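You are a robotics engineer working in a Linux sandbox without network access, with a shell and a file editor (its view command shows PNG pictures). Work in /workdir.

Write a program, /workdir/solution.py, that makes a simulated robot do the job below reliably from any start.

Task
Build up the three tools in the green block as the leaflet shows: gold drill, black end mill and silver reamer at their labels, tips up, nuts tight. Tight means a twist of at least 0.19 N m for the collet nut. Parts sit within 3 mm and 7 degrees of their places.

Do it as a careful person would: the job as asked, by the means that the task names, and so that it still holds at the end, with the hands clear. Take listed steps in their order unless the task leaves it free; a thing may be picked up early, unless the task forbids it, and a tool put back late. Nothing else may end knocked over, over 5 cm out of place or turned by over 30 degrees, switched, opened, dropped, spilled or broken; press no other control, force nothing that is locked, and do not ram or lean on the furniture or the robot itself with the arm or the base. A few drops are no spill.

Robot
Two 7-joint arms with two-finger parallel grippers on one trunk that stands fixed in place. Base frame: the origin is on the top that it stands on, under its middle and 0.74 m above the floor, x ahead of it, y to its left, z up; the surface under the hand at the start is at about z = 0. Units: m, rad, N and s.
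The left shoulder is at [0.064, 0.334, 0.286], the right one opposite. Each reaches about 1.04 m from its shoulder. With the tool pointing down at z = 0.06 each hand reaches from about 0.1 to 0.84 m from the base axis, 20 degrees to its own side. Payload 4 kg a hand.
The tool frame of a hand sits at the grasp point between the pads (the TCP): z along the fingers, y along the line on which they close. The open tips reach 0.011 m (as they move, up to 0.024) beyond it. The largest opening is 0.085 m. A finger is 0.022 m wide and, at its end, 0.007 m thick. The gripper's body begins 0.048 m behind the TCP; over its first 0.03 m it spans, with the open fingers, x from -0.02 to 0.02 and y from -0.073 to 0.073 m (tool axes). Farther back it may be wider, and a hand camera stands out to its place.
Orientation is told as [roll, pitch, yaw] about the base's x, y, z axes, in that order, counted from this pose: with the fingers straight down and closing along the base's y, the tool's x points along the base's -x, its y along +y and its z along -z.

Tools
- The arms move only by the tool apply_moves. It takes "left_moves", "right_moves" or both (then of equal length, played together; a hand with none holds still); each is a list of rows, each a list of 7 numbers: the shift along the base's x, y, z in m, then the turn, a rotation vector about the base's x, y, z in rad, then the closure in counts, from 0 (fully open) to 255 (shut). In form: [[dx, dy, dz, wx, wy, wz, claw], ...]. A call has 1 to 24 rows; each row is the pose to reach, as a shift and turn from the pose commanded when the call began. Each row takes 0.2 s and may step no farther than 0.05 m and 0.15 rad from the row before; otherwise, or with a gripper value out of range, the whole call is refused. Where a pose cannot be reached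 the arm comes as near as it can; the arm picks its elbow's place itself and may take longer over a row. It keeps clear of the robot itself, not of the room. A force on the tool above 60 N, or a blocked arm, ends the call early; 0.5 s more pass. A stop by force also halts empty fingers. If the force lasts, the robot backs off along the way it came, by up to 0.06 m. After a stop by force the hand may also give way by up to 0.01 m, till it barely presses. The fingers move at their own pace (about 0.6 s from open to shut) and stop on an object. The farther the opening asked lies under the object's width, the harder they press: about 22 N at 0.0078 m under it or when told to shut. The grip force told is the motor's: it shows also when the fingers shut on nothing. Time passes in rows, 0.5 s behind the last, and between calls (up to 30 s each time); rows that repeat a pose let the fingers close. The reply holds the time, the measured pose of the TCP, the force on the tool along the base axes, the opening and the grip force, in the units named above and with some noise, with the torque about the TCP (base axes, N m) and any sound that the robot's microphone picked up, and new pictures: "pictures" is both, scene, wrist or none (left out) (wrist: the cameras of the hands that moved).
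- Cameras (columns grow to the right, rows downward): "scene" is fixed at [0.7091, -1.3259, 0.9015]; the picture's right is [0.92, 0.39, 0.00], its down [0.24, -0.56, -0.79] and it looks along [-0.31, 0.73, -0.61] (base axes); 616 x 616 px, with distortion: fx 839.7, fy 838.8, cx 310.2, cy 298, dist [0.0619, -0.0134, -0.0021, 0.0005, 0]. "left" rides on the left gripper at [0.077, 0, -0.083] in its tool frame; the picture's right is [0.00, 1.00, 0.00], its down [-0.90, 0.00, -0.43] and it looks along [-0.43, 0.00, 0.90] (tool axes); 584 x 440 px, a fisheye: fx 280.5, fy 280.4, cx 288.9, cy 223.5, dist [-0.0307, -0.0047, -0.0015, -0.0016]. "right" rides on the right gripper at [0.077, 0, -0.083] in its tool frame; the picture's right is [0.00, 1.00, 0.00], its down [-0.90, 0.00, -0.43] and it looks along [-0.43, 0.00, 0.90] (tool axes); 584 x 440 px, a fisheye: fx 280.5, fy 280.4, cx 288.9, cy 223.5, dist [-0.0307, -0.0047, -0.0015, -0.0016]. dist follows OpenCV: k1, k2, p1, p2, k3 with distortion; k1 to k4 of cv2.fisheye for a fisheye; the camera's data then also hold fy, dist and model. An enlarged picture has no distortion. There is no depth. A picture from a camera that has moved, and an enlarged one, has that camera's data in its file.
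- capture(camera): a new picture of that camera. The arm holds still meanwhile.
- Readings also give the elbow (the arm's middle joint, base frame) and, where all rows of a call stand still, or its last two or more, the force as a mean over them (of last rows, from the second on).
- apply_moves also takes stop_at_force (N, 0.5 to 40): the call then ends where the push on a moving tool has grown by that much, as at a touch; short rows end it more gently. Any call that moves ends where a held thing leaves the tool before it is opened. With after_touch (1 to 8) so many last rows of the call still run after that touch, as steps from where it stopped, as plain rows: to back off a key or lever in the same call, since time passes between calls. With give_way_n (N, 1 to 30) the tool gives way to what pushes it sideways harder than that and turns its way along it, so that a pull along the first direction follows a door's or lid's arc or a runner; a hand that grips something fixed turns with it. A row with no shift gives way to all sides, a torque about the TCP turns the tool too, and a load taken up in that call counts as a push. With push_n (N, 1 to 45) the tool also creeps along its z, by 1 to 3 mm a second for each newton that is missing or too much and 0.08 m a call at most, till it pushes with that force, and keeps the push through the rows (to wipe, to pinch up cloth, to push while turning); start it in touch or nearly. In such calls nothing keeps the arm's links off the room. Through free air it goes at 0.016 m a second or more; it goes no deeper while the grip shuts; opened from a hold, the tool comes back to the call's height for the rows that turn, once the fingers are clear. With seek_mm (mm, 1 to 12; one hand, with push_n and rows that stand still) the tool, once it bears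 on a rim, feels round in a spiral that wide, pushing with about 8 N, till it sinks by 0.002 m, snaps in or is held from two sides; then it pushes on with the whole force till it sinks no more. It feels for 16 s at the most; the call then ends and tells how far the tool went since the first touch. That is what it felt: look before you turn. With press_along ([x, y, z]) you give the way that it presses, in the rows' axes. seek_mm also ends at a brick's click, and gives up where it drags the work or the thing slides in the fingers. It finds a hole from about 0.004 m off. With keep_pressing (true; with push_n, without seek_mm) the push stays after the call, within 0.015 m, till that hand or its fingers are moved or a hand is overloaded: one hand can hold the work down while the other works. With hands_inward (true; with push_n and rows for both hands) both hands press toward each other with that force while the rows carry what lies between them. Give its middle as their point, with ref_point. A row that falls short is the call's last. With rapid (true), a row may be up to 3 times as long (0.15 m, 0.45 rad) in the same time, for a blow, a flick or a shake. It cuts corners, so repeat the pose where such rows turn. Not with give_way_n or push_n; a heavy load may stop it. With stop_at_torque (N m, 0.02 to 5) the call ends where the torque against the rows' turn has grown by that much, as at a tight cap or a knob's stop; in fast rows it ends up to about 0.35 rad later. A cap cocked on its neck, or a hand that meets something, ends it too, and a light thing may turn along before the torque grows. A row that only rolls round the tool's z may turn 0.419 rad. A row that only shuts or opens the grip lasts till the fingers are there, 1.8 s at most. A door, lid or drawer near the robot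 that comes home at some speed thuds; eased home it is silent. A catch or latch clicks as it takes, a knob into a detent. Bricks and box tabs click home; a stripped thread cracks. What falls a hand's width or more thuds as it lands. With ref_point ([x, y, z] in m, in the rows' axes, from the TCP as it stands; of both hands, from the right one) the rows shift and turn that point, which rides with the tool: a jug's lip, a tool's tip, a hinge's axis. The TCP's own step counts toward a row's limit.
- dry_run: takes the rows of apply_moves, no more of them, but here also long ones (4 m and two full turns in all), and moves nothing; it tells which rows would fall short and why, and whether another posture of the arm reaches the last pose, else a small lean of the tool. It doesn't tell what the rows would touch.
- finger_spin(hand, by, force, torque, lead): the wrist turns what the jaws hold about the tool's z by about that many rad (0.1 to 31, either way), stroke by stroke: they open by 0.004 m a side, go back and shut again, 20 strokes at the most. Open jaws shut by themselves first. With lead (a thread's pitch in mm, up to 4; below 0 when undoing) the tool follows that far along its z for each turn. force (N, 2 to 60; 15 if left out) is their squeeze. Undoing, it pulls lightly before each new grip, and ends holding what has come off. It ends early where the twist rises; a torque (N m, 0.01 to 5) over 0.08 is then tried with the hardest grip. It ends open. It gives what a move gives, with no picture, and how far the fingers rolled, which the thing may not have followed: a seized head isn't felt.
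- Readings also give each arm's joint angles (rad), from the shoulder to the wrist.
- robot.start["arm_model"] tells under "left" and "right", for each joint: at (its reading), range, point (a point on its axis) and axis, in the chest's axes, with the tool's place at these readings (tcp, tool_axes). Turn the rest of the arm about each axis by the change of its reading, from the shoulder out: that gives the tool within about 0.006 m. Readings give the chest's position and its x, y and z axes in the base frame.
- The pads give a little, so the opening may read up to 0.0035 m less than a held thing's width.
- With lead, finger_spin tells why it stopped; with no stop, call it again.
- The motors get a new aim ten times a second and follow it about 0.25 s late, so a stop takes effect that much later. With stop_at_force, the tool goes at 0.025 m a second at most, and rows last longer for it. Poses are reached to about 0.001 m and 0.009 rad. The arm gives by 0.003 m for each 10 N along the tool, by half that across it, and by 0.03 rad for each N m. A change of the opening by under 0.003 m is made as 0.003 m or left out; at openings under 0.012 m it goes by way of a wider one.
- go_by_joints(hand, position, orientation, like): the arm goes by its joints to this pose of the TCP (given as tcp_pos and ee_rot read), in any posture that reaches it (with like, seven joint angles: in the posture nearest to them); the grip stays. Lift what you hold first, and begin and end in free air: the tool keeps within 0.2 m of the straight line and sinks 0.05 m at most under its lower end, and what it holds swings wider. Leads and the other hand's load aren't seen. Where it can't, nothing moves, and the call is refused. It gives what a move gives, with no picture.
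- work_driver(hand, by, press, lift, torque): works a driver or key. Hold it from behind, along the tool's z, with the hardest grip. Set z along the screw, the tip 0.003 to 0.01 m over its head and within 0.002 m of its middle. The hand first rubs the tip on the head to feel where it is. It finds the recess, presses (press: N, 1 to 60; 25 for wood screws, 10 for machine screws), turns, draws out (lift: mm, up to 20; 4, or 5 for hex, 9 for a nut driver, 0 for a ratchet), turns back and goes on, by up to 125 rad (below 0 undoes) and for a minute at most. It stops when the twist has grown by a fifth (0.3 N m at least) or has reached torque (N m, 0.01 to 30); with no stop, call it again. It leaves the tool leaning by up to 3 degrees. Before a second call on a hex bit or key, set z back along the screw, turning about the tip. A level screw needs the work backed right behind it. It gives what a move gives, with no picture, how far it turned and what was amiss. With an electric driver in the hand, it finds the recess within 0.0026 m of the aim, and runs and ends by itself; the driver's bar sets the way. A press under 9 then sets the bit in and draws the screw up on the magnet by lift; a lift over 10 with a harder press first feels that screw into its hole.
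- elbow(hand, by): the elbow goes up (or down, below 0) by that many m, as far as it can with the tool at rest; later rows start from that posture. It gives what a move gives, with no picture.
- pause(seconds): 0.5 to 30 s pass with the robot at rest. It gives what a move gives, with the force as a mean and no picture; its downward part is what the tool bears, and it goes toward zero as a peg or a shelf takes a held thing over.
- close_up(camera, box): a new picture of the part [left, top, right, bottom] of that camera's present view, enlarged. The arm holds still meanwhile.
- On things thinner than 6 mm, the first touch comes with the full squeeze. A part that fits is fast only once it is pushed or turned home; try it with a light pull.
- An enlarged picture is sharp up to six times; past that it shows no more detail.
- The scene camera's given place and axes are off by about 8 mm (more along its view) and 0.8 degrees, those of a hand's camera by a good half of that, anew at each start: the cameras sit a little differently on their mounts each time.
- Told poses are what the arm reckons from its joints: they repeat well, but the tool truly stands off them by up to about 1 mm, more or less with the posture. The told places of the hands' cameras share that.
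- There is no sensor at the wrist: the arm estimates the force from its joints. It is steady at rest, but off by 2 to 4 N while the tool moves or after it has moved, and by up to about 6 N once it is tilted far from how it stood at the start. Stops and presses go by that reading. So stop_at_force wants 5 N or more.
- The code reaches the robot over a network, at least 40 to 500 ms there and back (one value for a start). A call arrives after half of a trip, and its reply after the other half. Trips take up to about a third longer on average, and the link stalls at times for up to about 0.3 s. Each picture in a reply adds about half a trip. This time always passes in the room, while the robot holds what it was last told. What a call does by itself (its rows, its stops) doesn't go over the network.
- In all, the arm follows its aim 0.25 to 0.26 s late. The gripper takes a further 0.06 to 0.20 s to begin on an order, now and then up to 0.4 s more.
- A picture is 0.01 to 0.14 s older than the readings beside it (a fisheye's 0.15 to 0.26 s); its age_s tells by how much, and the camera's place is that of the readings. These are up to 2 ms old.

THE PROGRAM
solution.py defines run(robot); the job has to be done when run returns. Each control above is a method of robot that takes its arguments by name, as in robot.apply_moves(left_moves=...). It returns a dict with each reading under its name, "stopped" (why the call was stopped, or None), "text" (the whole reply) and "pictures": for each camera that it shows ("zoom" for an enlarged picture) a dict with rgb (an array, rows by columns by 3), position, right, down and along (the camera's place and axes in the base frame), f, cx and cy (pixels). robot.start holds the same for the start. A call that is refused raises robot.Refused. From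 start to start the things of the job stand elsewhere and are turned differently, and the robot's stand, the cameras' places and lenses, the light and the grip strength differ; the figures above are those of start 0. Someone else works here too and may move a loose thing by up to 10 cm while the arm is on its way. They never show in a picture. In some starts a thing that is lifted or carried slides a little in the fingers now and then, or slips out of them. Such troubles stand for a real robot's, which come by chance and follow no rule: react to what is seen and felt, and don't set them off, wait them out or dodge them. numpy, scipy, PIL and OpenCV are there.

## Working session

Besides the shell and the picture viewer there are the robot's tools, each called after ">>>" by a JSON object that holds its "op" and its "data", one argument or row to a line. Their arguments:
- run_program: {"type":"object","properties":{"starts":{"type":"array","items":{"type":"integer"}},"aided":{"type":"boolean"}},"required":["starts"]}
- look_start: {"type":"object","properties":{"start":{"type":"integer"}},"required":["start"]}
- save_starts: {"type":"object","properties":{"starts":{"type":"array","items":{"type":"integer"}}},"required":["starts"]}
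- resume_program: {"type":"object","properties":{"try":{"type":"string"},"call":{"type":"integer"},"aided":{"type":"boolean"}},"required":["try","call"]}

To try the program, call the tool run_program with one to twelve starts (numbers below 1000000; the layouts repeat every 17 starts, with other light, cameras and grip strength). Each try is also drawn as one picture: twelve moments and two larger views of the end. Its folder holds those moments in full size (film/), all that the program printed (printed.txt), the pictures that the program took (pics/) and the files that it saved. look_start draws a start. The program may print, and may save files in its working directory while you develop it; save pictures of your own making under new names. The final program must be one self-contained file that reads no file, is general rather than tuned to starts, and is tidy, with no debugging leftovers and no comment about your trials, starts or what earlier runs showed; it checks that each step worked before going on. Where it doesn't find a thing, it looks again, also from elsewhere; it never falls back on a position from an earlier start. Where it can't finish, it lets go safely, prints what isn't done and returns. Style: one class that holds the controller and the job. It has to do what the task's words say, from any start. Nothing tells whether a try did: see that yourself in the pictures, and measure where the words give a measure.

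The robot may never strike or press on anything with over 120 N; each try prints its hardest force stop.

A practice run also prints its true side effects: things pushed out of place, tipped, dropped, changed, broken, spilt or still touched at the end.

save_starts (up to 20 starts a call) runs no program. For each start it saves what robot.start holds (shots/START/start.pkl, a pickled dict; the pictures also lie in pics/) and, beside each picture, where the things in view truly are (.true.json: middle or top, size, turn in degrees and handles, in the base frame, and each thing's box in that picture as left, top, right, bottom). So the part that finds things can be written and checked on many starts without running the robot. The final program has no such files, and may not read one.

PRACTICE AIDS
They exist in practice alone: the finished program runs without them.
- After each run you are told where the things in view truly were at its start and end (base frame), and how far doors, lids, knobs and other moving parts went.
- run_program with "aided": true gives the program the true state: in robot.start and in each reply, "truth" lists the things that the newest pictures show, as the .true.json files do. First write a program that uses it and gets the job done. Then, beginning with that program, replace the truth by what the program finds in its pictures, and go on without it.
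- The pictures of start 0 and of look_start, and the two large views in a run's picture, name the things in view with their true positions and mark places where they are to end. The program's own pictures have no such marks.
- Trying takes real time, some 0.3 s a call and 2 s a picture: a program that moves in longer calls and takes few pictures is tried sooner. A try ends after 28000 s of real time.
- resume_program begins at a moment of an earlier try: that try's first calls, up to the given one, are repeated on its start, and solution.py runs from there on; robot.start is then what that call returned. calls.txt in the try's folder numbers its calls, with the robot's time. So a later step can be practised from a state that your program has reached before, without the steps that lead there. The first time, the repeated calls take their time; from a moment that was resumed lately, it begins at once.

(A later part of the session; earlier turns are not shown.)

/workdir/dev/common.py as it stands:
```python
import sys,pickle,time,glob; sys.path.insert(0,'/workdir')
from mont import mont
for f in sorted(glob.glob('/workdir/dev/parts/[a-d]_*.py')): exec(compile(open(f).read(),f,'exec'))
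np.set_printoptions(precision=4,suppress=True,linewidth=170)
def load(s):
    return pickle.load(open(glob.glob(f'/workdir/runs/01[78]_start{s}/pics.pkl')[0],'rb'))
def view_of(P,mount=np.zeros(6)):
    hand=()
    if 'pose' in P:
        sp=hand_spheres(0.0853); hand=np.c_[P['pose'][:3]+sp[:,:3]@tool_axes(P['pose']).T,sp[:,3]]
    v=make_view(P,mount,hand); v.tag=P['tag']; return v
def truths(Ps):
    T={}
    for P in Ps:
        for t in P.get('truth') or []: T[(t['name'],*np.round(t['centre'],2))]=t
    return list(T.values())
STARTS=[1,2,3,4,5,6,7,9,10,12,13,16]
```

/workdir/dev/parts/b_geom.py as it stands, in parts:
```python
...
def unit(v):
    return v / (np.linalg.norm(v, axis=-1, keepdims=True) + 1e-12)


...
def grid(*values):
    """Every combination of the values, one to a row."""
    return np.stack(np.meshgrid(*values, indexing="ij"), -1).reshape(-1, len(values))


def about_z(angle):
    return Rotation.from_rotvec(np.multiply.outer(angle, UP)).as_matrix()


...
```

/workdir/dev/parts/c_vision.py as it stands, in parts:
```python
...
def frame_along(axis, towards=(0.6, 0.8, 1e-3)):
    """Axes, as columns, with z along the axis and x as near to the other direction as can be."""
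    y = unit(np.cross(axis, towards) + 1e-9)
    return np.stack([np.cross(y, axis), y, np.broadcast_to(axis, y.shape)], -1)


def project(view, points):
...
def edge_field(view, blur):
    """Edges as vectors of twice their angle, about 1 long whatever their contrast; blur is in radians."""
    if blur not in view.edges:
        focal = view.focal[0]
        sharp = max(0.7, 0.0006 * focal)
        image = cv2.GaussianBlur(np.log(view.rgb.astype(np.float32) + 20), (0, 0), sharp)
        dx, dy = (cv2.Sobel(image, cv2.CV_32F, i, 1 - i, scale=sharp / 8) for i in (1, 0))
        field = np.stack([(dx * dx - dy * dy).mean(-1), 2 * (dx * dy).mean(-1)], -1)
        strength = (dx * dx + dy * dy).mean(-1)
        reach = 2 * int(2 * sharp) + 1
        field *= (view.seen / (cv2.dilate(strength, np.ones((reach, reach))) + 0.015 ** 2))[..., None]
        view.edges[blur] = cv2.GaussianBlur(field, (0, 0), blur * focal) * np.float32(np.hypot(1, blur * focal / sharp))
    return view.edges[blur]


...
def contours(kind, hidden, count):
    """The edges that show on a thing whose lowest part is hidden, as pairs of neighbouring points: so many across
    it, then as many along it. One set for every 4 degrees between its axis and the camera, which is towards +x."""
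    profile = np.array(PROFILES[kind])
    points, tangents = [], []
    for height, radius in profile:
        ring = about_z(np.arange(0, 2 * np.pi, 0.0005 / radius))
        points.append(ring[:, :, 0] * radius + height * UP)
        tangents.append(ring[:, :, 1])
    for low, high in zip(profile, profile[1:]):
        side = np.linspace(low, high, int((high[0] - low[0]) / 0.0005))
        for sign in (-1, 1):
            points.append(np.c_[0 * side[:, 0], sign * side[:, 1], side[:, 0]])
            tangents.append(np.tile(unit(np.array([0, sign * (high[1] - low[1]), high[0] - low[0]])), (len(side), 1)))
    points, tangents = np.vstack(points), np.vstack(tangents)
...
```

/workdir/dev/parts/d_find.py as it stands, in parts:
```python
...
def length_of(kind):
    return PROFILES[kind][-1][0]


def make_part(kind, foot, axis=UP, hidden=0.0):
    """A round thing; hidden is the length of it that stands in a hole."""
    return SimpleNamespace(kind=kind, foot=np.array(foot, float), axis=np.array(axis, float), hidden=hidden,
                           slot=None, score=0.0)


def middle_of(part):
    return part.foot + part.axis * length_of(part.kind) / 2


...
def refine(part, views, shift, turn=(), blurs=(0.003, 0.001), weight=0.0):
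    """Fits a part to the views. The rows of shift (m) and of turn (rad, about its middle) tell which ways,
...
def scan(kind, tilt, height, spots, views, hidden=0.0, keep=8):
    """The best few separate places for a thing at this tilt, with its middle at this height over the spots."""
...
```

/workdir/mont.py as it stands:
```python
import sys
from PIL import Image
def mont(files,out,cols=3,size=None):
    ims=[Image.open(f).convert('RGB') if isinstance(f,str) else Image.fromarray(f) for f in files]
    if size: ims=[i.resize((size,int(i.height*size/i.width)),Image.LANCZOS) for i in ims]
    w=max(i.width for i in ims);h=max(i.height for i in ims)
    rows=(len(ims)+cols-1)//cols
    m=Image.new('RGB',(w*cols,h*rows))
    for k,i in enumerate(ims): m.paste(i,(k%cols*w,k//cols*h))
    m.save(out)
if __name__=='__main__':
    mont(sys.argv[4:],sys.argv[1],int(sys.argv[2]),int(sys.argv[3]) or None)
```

```bash
cd /workdir/dev; cat > p7.py <<'E'
from common import *
cal=pickle.load(open('cal.pkl','rb'))
NAME={'collet chuck':'chuck','collet':'collet','collet nut':'nut','twist drill':'drill','end mill':'mill','reamer':'reamer'}
POST=[('chuck',0,.049,0),('chuck',73,.0218,0),('chuck',90,.023,0),('collet',0,.0175,0),('collet',82,.0112,0)]
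for s in [int(a) for a in sys.argv[1:]] or STARTS:
    Ps=load(s); x=cal[s]; T=truths(Ps); t0=time.time(); line=f'{s} '
    for P in Ps:
        if P['tag'] not in ('collet','collet chuck'): continue
        v=view_of(P,x[3:]); t=min((t for t in T if t['name']==P['tag']),key=lambda t:np.linalg.norm(project(v,np.array(t['centre']))-292))
        c=np.array(t['centre']); spots=grid(*[np.arange(-.015,.015,.003)]*2,[0])+[c[0]+.001,c[1]-.001,t['foot_top_z'][0]]
        good=None; bad=[]
        for kind,tilt,h,hid in POST:
            if kind!=NAME[t['name']]: continue
            for p in scan(kind,np.radians(tilt),h,spots,[v],hid,2):
                p=refine(p,[v],0.001*np.eye(3)[:2],[0.03*UP]*(tilt>0),(0.001,))
                d=np.linalg.norm((middle_of(p)-c)[:2])
                if d<.004 and abs(tilt-t['tilt'])<5 and (good is None or p.score>good[0]): good=(p.score,d)
                elif d>=.004 or abs(tilt-t['tilt'])>=5: bad.append((p.score,tilt))
        line+=f"{t['name'][-3:]}{t['tilt'] or ''} "+(f"{good[0]*100:.0f}({good[1]*1e3:.1f})" if good else 'NONE')+f"/{max(bad)[0]*100:.0f} "
    print(line,round(time.time()-t0,1))
E
python p7.py 2 3 4 5 6 > o1.txt & python p7.py 7 9 10 12 13 >o2.txt; wait; cat o1.txt o2.txt; python -c "
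import pickle,numpy as np; np.set_printoptions(precision=4,suppress=True)
for k,v in pickle.load(open('cal.pkl','rb')).items(): print(k,v)"
```

```text
2 let 54(1.5)/32 let 51(1.4)/29 let 61(1.5)/28 let 66(1.2)/21 let 56(2.2)/22 uck 50(2.1)/13 uck NONE/9 let 40(1.5)/19 uck 57(1.7)/19 uck 45(2.3)/15 uck 52(2.9)/16 uck 48(2.2)/19  2.0
3 uck 47(1.1)/12 uck 49(0.3)/23 uck 54(0.6)/20 let 43(1.1)/26 uck 62(0.3)/16 let 47(0.6)/22 uck 43(0.4)/10 let 38(0.9)/18 uck 60(0.7)/18 let 59(2.2)/35 let 61(1.6)/23 let 52(1.3)/30  2.0
4 let 45(1.4)/21 let 12(1.6)/16 let 44(1.1)/24 uck90 NONE/60 let 55(1.8)/26 uck 61(1.6)/15 let 52(1.2)/28 uck90 NONE/54 uck 46(1.2)/13 let 62(1.6)/30 uck 48(1.3)/13 uck 53(0.5)/19  1.8
5 uck 49(1.5)/15 let 51(1.2)/20 let 57(0.9)/21 uck 53(1.0)/13 let82 NONE/42 uck 54(1.3)/21 let 52(0.4)/19 uck 45(1.5)/12 let 36(0.2)/16 let82 NONE/17 uck 45(0.5)/15 uck 46(0.9)/23  1.9
6 let 54(1.6)/29 let 55(0.9)/25 let 47(2.0)/24 let 50(1.8)/22 let 65(0.9)/22 uck 51(0.4)/15 let 58(0.9)/25 uck 56(0.3)/19 uck 46(1.7)/13 uck 51(0.5)/20 uck NONE/14 uck 68(1.2)/20  1.7
7 uck 46(0.6)/11 uck 48(0.5)/16 uck 58(0.7)/17 uck 55(0.6)/18 uck 68(0.5)/19 let 51(0.8)/26 let 47(0.8)/26 let 52(0.7)/30 let 46(0.6)/30 let 63(0.8)/24  1.8
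9 let 60(1.8)/22 let 47(1.0)/30 let 62(0.8)/24 let 41(1.7)/22 uck 46(1.6)/13 uck73 28(3.7)/30 let 56(1.2)/28 uck 53(1.7)/19 uck73 22(2.1)/29 uck73 NONE/16 uck73 31(3.0)/30  1.7
10 let 51(0.9)/28 let 54(0.5)/22 let 67(1.1)/30 uck 34(0.9)/11 let 58(0.6)/30 let 61(1.2)/23 uck 61(0.8)/16 uck 60(1.8)/24 uck73 NONE/34 let 41(0.0)/18 uck 46(0.8)/13 uck73 NONE/43  1.8
1 [ 0.2974 -0.2683 -0.7858  0.0072 -0.0011  0.0095 -0.0034 -0.0036 -0.0057]
2 [ 0.3307 -0.3039 -0.7854  0.0048  0.0035 -0.0039  0.0014  0.0018  0.0023]
3 [ 0.2964  0.2687 -2.3548 -0.0054  0.0022 -0.0021 -0.0012 -0.0054 -0.0007]
4 [ 0.2608 -0.3049 -0.7851  0.0058  0.0002 -0.0011 -0.0036  0.0004  0.0045]
5 [ 0.2969 -0.2686 -0.7857 -0.0008  0.0052  0.0085  0.0035  0.0108 -0.0025]
6 [ 0.2969 -0.2683 -0.7843  0.0003 -0.0006  0.0025 -0.0022  0.0019 -0.0014]
7 [ 0.2965  0.2688 -2.3542  0.0025 -0.0011  0.0012 -0.0042  0.0019  0.0011]
9 [ 0.2966 -0.2674 -0.7842 -0.0033  0.0029 -0.0012 -0.0099  0.0086  0.0023]
10 [ 0.2967 -0.2694 -0.7841 -0.0009  0.0011 -0.0005  0.0028  0.0026 -0.0051]
12 [ 0.2974 -0.2696 -0.7864  0.0037  0.0004 -0.0004 -0.0014  0.0082 -0.0006]
13 [ 0.2965 -0.2693 -0.7852 -0.0022 -0.0011  0.0055 -0.0118  0.0105  0.0051]
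16 [ 0.2966  0.3395 -2.3539  0.0029  0.0024 -0.0031 -0.0056  0.0037 -0.0087]Traceback (most recent call last):
  File "/workdir/dev/p7.py", line 19, in <module>
    line+=f"{t['name'][-3:]}{t['tilt'] or ''} "+(f"{good[0]*100:.0f}({good[1]*1e3:.1f})" if good else 'NONE')+f"/{max(bad)[0]*100:.0f} "
                                                                                                                  ~~~^^^^^
ValueError: max() iterable argument is empty
```

```bash
cd /workdir/dev; cat >> common.py <<'E'
NAME={'collet chuck':'chuck','collet':'collet','collet nut':'nut','twist drill':'drill','end mill':'mill','reamer':'reamer'}
def draw(v,parts,im=None):
    im=v.rgb.copy() if im is None else im
    for p in parts:
        sight=unit(v.eye-p.foot-p.axis*length_of(p.kind)*.7); st=int(round(np.degrees(np.arccos(sight@p.axis))/4))
        X=contours(p.kind,p.hidden,64)[st][0]@frame_along(p.axis,sight).T+p.foot
        for k,u in enumerate(project(v,X)): cv2.circle(im,(int(u[0]*16),int(u[1]*16)),24,(255,0,0) if k<64 else (0,255,255),-1,cv2.LINE_AA,4)
    return im
E
cat > p8.py <<'E'
from common import *
cal=pickle.load(open('cal.pkl','rb')); ims=[]
for s in (4,5,9,10):
    Ps=load(s); x=cal[s]; T=truths(Ps)
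    for t in T:
        if t['tilt']<5: continue
        c=np.array(t['centre']); V=[view_of(P,x[3:]) for P in Ps if P['tag']==t['name']]; V=[v for v in V if np.linalg.norm(project(v,c)-292)<40]
        kind=NAME[t['name']]; spots=grid(*[np.arange(-.015,.015,.003)]*2,[0])+[c[0],c[1],0]
        best=[]
        for h in(-.008,-.004,0,.004,.008):
            p=scan(kind,np.radians(t['tilt']),c[2]+h,spots,V,0,1)[0]; best.append(refine(p,V,0.002*np.eye(3),0.05*frame_along(p.axis).T[:2]))
        p=max(best,key=lambda p:p.score)
        print(s,t['centre'],t['tilt'],t['yaw'],t['size'],t['foot_top_z'],len(V),'fit',middle_of(p),np.degrees(np.arccos(p.axis[2])).round(1),np.degrees(np.arctan2(p.axis[1],p.axis[0])).round(1),round(p.score,2))
        ims+=[draw(v,[p]) for v in V]
mont(ims,'../pics/cu.png',4,480)
E
python p8.py
```

```text
4 [0.146, -0.354, 0.023] 90 -45.0 [0.043, 0.046, 0.098] [-0.007, 0.053] 1 fit [ 0.1436 -0.355   0.0196] 91.6 -135.3 0.58/workdir/dev/parts/d_find.py:21: RuntimeWarning: Mean of empty slice.
  return np.sort(scores, axis=0)[-count:].mean(0)
numpy/_core/_methods.py:136: RuntimeWarning: invalid value encountered in divide
  ret = um.true_divide(
Traceback (most recent call last):
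  File "/workdir/dev/p8.py", line 11, in <module>
    p=scan(kind,np.radians(t['tilt']),c[2]+h,spots,V,0,1)[0]; best.append(refine(p,V,0.002*np.eye(3),0.05*frame_along(p.axis).T[:2]))
      ~~~~~~~~~~~~~~~~~~~~~~~~~~~~~~~~~~~~~~~~~~~~~~~~~~~^^^
IndexError: list index out of range
```

View /workdir/pics/cu.png

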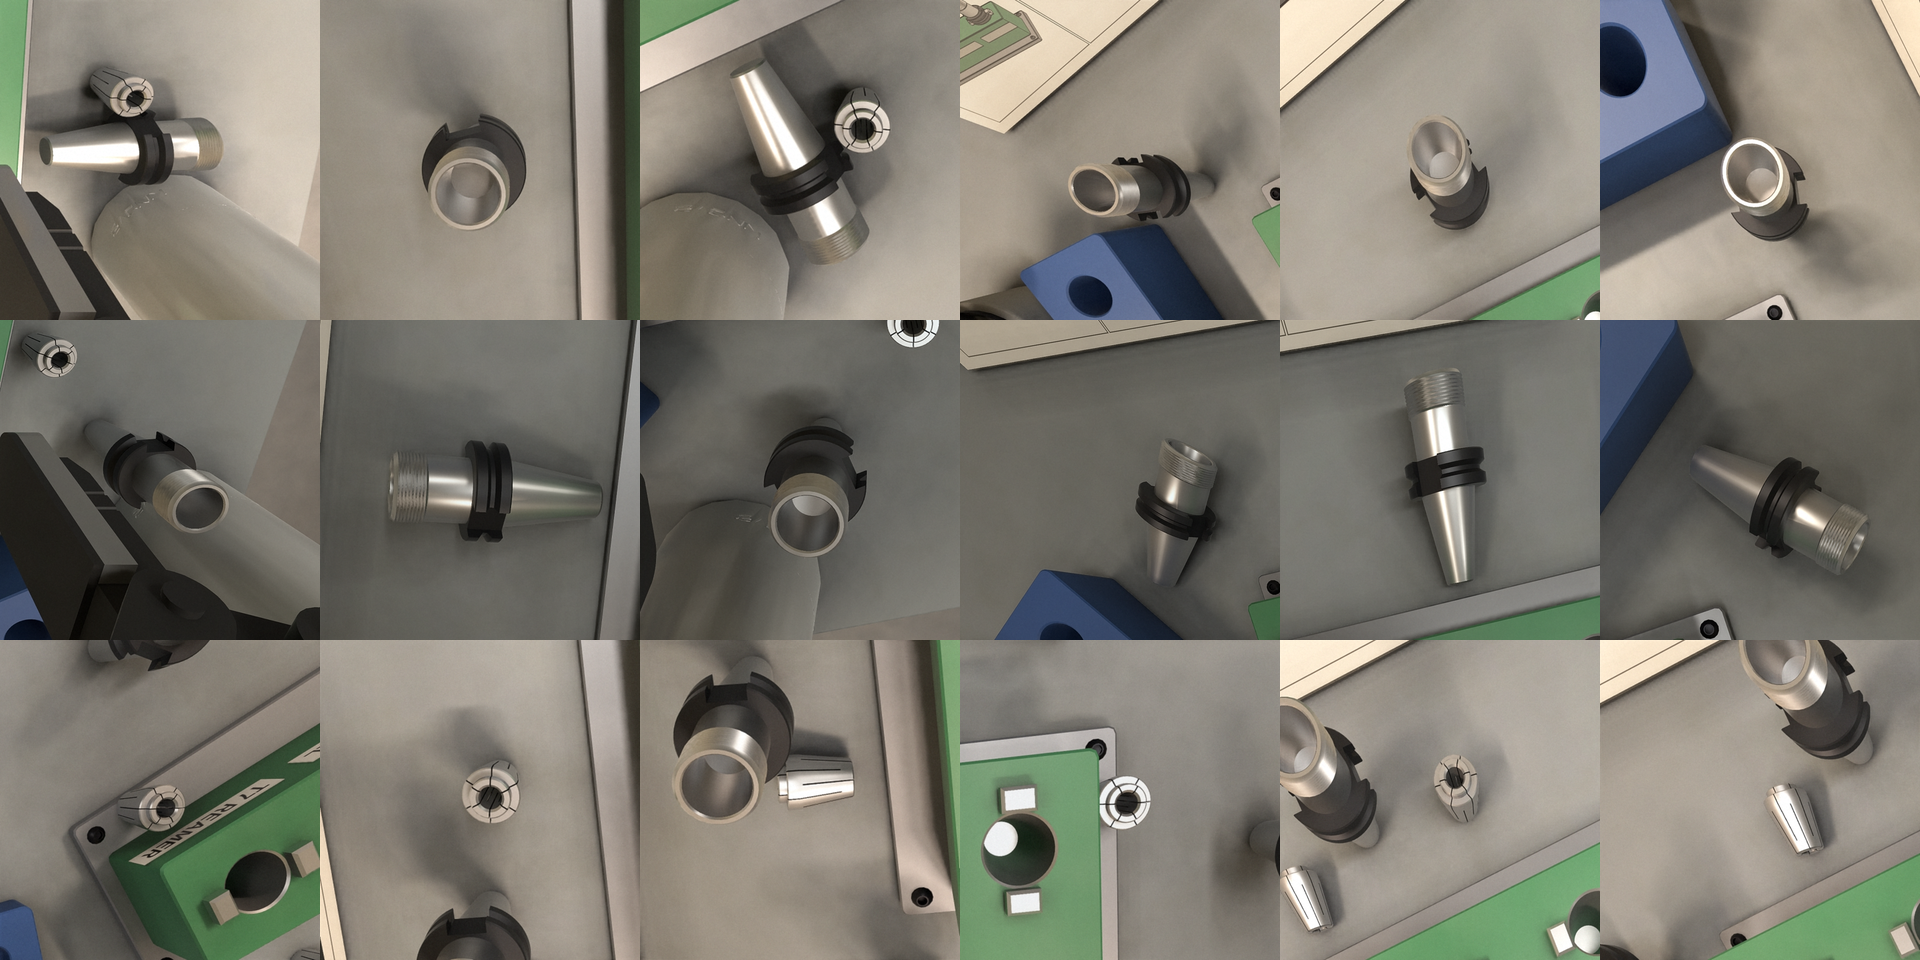

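```bash
cd /workdir/dev; sed -i 's/-292)<40/-292)<130/' p8.py; python p8.py
```

```text
4 [0.146, -0.354, 0.023] 90 -45.0 [0.043, 0.046, 0.098] [-0.007, 0.053] 2 fit [ 0.1443 -0.3549  0.0213] 91.6 -135.7 0.58
5 [0.32, -0.157, 0.011] 82 175.0 [0.025, 0.025, 0.035] [-0.005, 0.028] 2 fit [ 0.3191 -0.1763  0.0089] 93.0 -132.8 0.26
9 [0.242, -0.063, 0.022] 73 85.0 [0.043, 0.046, 0.098] [-0.017, 0.062] 1 fit [ 0.2422 -0.0614  0.0204] 73.9 -2.3 0.57
9 [0.404, -0.21, 0.022] 73 -23.0 [0.043, 0.046, 0.098] [-0.021, 0.066] 2 fit [ 0.404  -0.2084  0.0228] 72.9 43.9 0.54
10 [0.111, -0.181, 0.022] 73 -5.0 [0.043, 0.046, 0.098] [-0.015, 0.06] 2 fit [ 0.1102 -0.1817  0.0227] 73.3 -93.4 0.57
```

View /workdir/pics/cu.png

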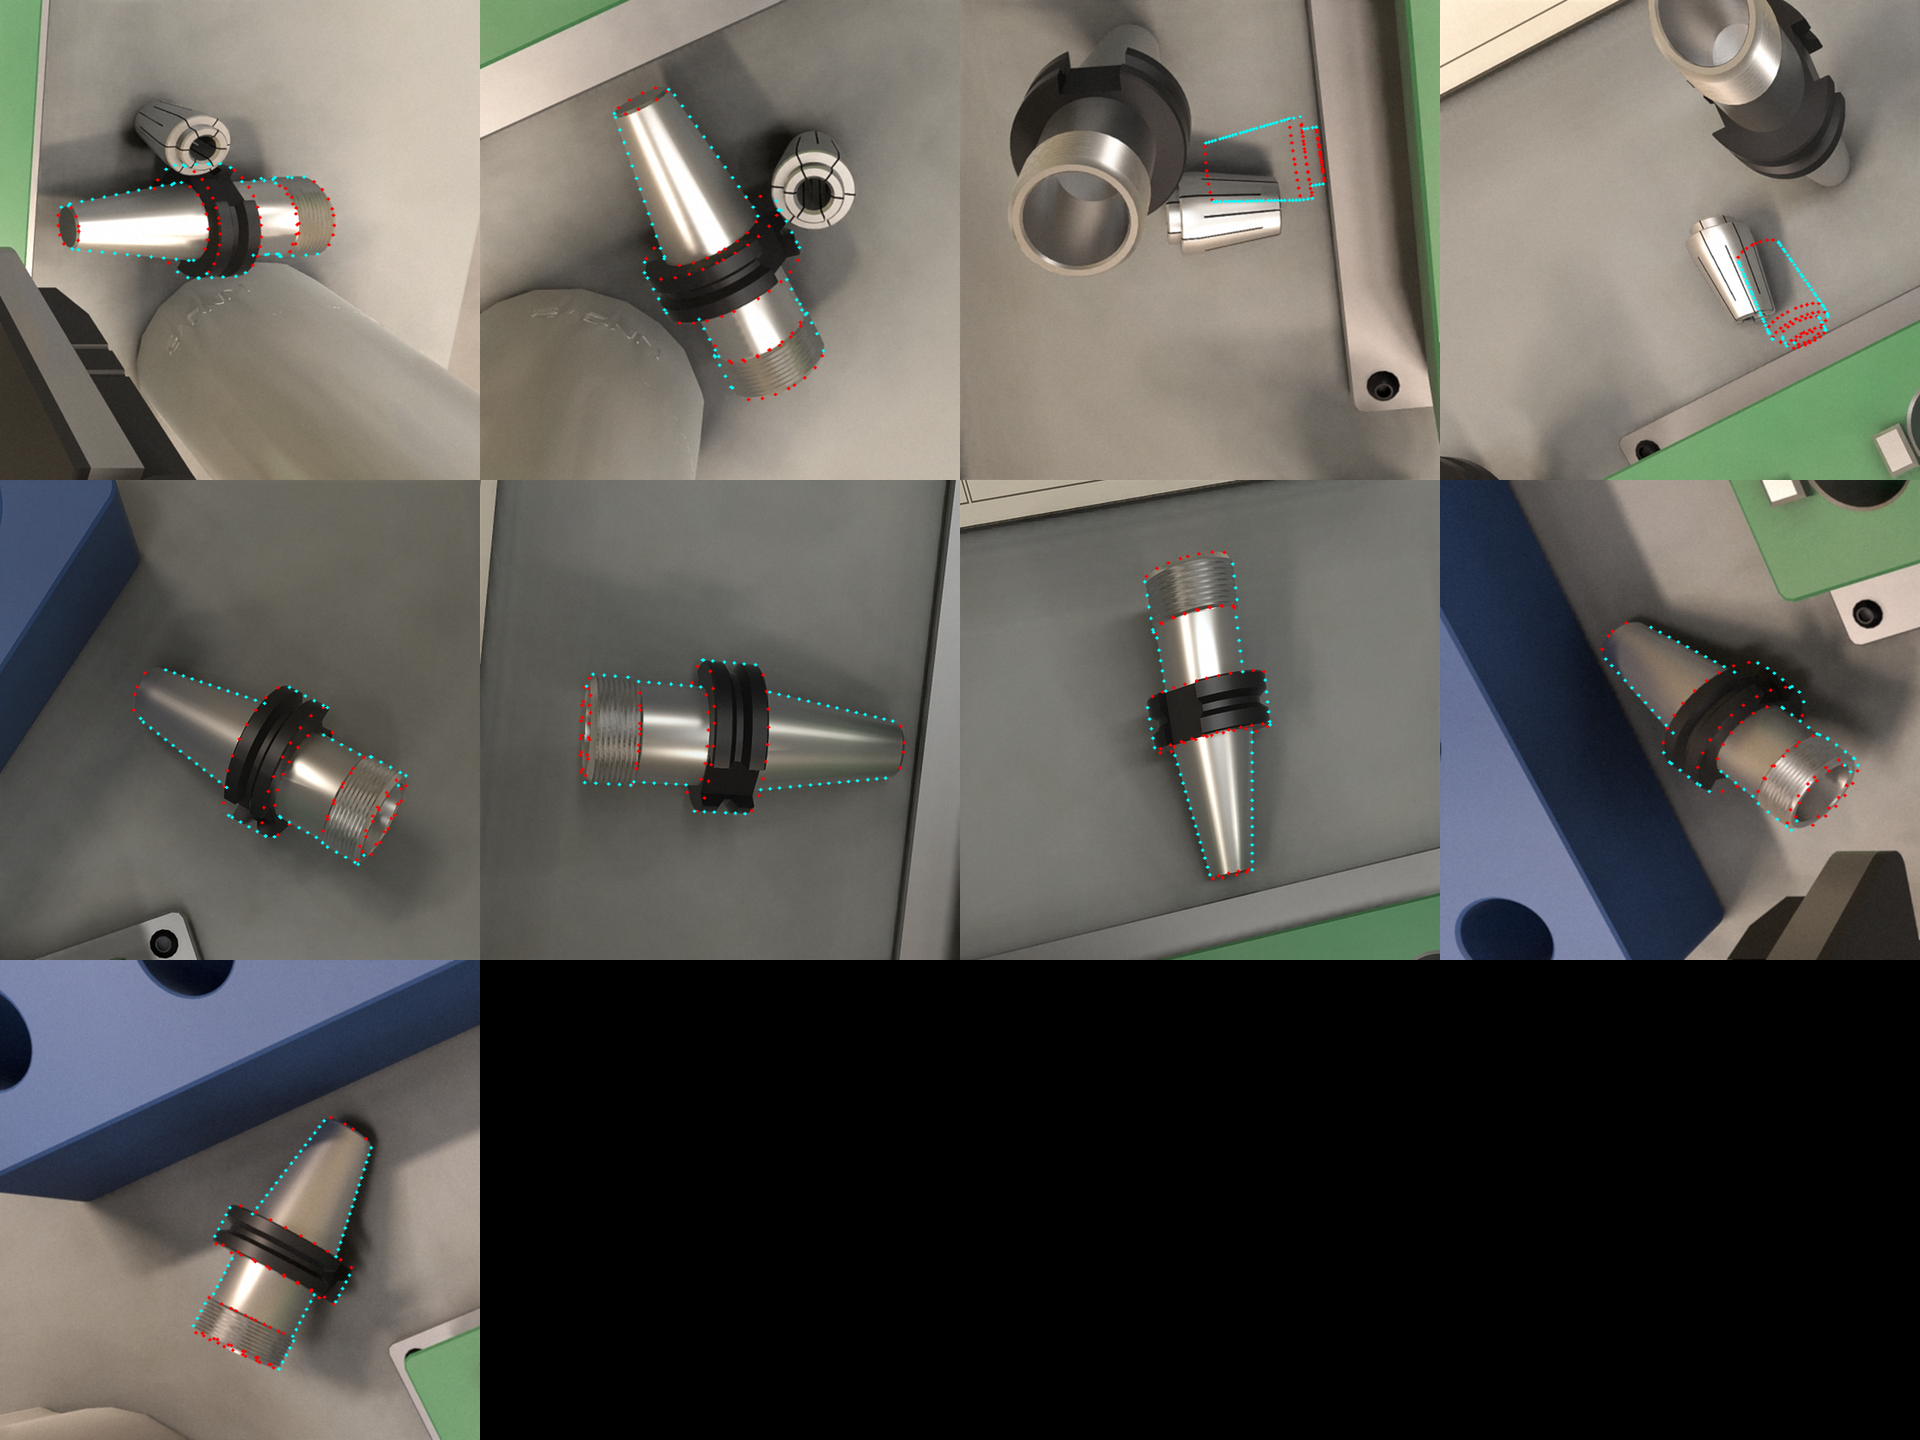

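```bash
cd /workdir/dev; cat > p9.py <<'E'
from common import *
cal=pickle.load(open('cal.pkl','rb')); ims=[]
for s in (5,16):
    Ps=load(s); x=cal[s]; T=truths(Ps)
    for t in T:
        if t['tilt']<5: continue
        c=np.array(t['centre']); V=[view_of(P,x[3:]) for P in Ps if P['tag'] in(t['name'],'tile','block')]; V=[v for v in V if np.linalg.norm(project(v,c)-292)<230]
        best=[]
        for a in np.radians(np.arange(0,360,15)):
            ax=about_z(a)@[np.sin(1.44),0,np.cos(1.44)]; p=make_part('collet',c-ax*.0175,ax)
            best.append(refine(p,V,0.002*np.eye(3),0.1*frame_along(p.axis).T[:2]))
        print([round(float(p.score),2) for p in best])
        p=max(best,key=lambda p:p.score)
        print(s,t['centre'],len(V),'fit',middle_of(p),np.degrees(np.arccos(p.axis[2])).round(1),np.degrees(np.arctan2(p.axis[1],p.axis[0])).round(1),round(p.score,2))
        for v in V[:4]:
            u=project(v,c).astype(int); k=int(v.focal[0]*.035/np.linalg.norm(v.eye-c)); sl=np.s_[max(0,u[1]-k):u[1]+k,max(0,u[0]-k):u[0]+k]
            e=np.clip(np.linalg.norm(edge_field(v,.001),axis=-1)*255,0,255).astype(np.uint8)
            ims+=[draw(v,[p])[sl],np.dstack([e]*3)[sl]]
mont(ims,'../pics/cu.png',4,440)
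E
python p9.py
```

```text
[0.15, 0.3, 0.3, 0.3, 0.2, 0.2, 0.19, 0.2, 0.2, 0.12, 0.2, 0.14, 0.27, 0.14, 0.32, 0.32, 0.24, 0.24, 0.21, 0.19, 0.19, 0.17, 0.2, 0.2]
5 [0.32, -0.157, 0.011] 2 fit [ 0.3225 -0.1601  0.0104] 147.0 -149.1 0.32
[0.19, 0.28, 0.27, 0.17, 0.29, 0.19, 0.2, 0.13, 0.3, 0.27, 0.27, 0.23, 0.17, 0.18, 0.15, 0.12, 0.23, 0.26, 0.25, 0.33, 0.33, 0.33, 0.25, 0.27]
16 [0.316, 0.232, 0.011] 10 fit [0.3145 0.2251 0.0093] 84.1 -46.7 0.33
```

View /workdir/pics/cu.png

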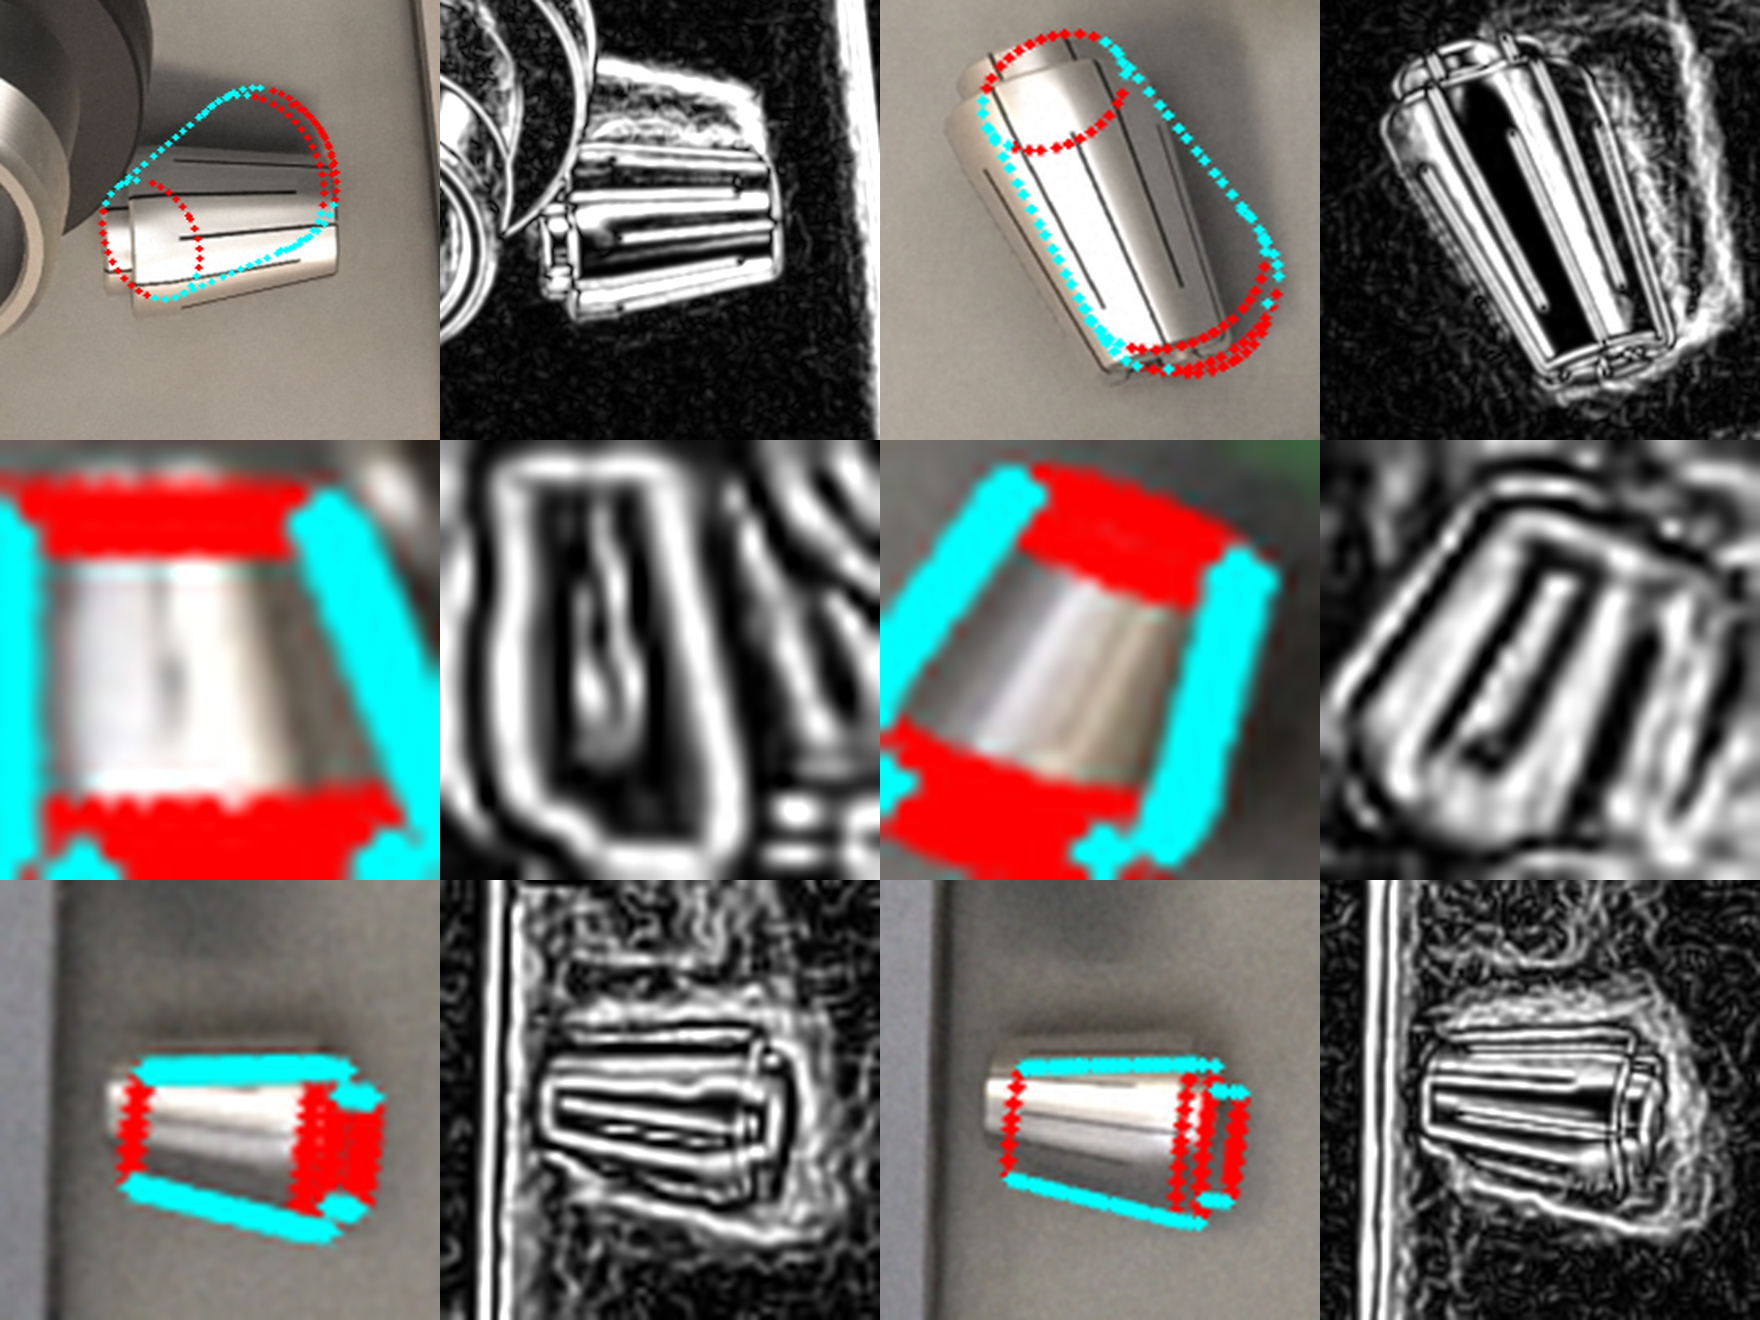

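```bash
cd /workdir/dev; python - <<'E'
p='parts/c_vision.py'; s=open(p).read()
s=s.replace('''        image = cv2.GaussianBlur(np.log(view.rgb.astype(np.float32) + 20), (0, 0), sharp)
''','''        image = cv2.GaussianBlur(np.log(view.rgb.astype(np.float32) + 20), (0, 0), sharp)
        image -= cv2.GaussianBlur(image, (0, 0), HP * sharp)
''').replace("0.015 ** 2","FLOOR ** 2")
s=s.replace('''    for height, radius in profile:
''','''    bends = np.diff(np.arctan2(*np.diff(profile, axis=0).T), prepend=np.inf, append=np.inf)
    for height, radius in profile[np.abs(bends) > 0.3]:
''')
open(p,'w').write(s)
E
cat >> common.py <<'E'
import os
HP=float(os.environ.get('HP',3)); FLOOR=float(os.environ.get('FLOOR',0.01))
E
sed -i 's/0.1\*frame_along(p.axis).T\[:2\]/[0.1*UP]/; s/0.002\*np.eye(3)/0.002*np.eye(3)[:2]/' p9.py
HP=100 FLOOR=0.015 python p9.py; HP=2 FLOOR=0.008 python p9.py;  python p9.py
```

```text
[0.16, 0.41, 0.41, 0.41, 0.41, 0.3, 0.28, 0.21, 0.13, -0.0, 0.06, 0.14, 0.17, 0.17, 0.17, 0.17, 0.21, 0.21, 0.21, 0.21, 0.18, 0.12, 0.1, 0.14]
5 [0.32, -0.157, 0.011] 2 fit [ 0.3216 -0.1579  0.011 ] 82.5 39.2 0.41
[0.22, 0.19, 0.13, 0.14, 0.13, 0.13, 0.13, 0.13, 0.36, 0.36, 0.36, 0.18, 0.18, 0.18, 0.18, 0.07, 0.11, 0.12, 0.19, 0.36, 0.36, 0.36, 0.35, 0.28]
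16 [0.316, 0.232, 0.011] 10 fit [0.3071 0.2319 0.011 ] 82.5 136.9 0.36
[0.17, 0.42, 0.42, 0.42, 0.42, 0.42, 0.09, 0.09, 0.05, 0.04, 0.07, 0.13, 0.15, 0.15, 0.15, 0.13, 0.13, 0.11, 0.11, 0.11, 0.1, 0.1, 0.04, 0.12]
5 [0.32, -0.157, 0.011] 2 fit [ 0.3202 -0.1561  0.011 ] 82.5 39.9 0.42
[0.25, 0.09, 0.06, 0.07, 0.07, 0.06, 0.09, 0.09, 0.24, 0.24, 0.24, 0.27, 0.09, 0.09, 0.09, 0.07, 0.1, 0.1, 0.15, 0.32, 0.32, 0.32, 0.32, 0.32]
16 [0.316, 0.232, 0.011] 10 fit [0.3158 0.2325 0.011 ] 82.5 -44.3 0.32
[0.28, 0.44, 0.44, 0.44, 0.44, 0.44, 0.09, 0.09, 0.05, 0.11, 0.07, 0.14, 0.15, 0.15, 0.15, 0.13, 0.13, 0.13, 0.13, 0.13, 0.11, 0.09, 0.05, 0.09]
5 [0.32, -0.157, 0.011] 2 fit [ 0.3203 -0.1561  0.011 ] 82.5 40.1 0.44
[0.2, 0.1, 0.08, 0.08, 0.07, 0.08, 0.1, 0.1, 0.25, 0.25, 0.28, 0.28, 0.09, 0.1, 0.1, 0.06, 0.06, 0.13, 0.22, 0.35, 0.35, 0.35, 0.35, 0.33]
16 [0.316, 0.232, 0.011] 10 fit [0.3158 0.2327 0.011 ] 82.5 -44.0 0.35
```

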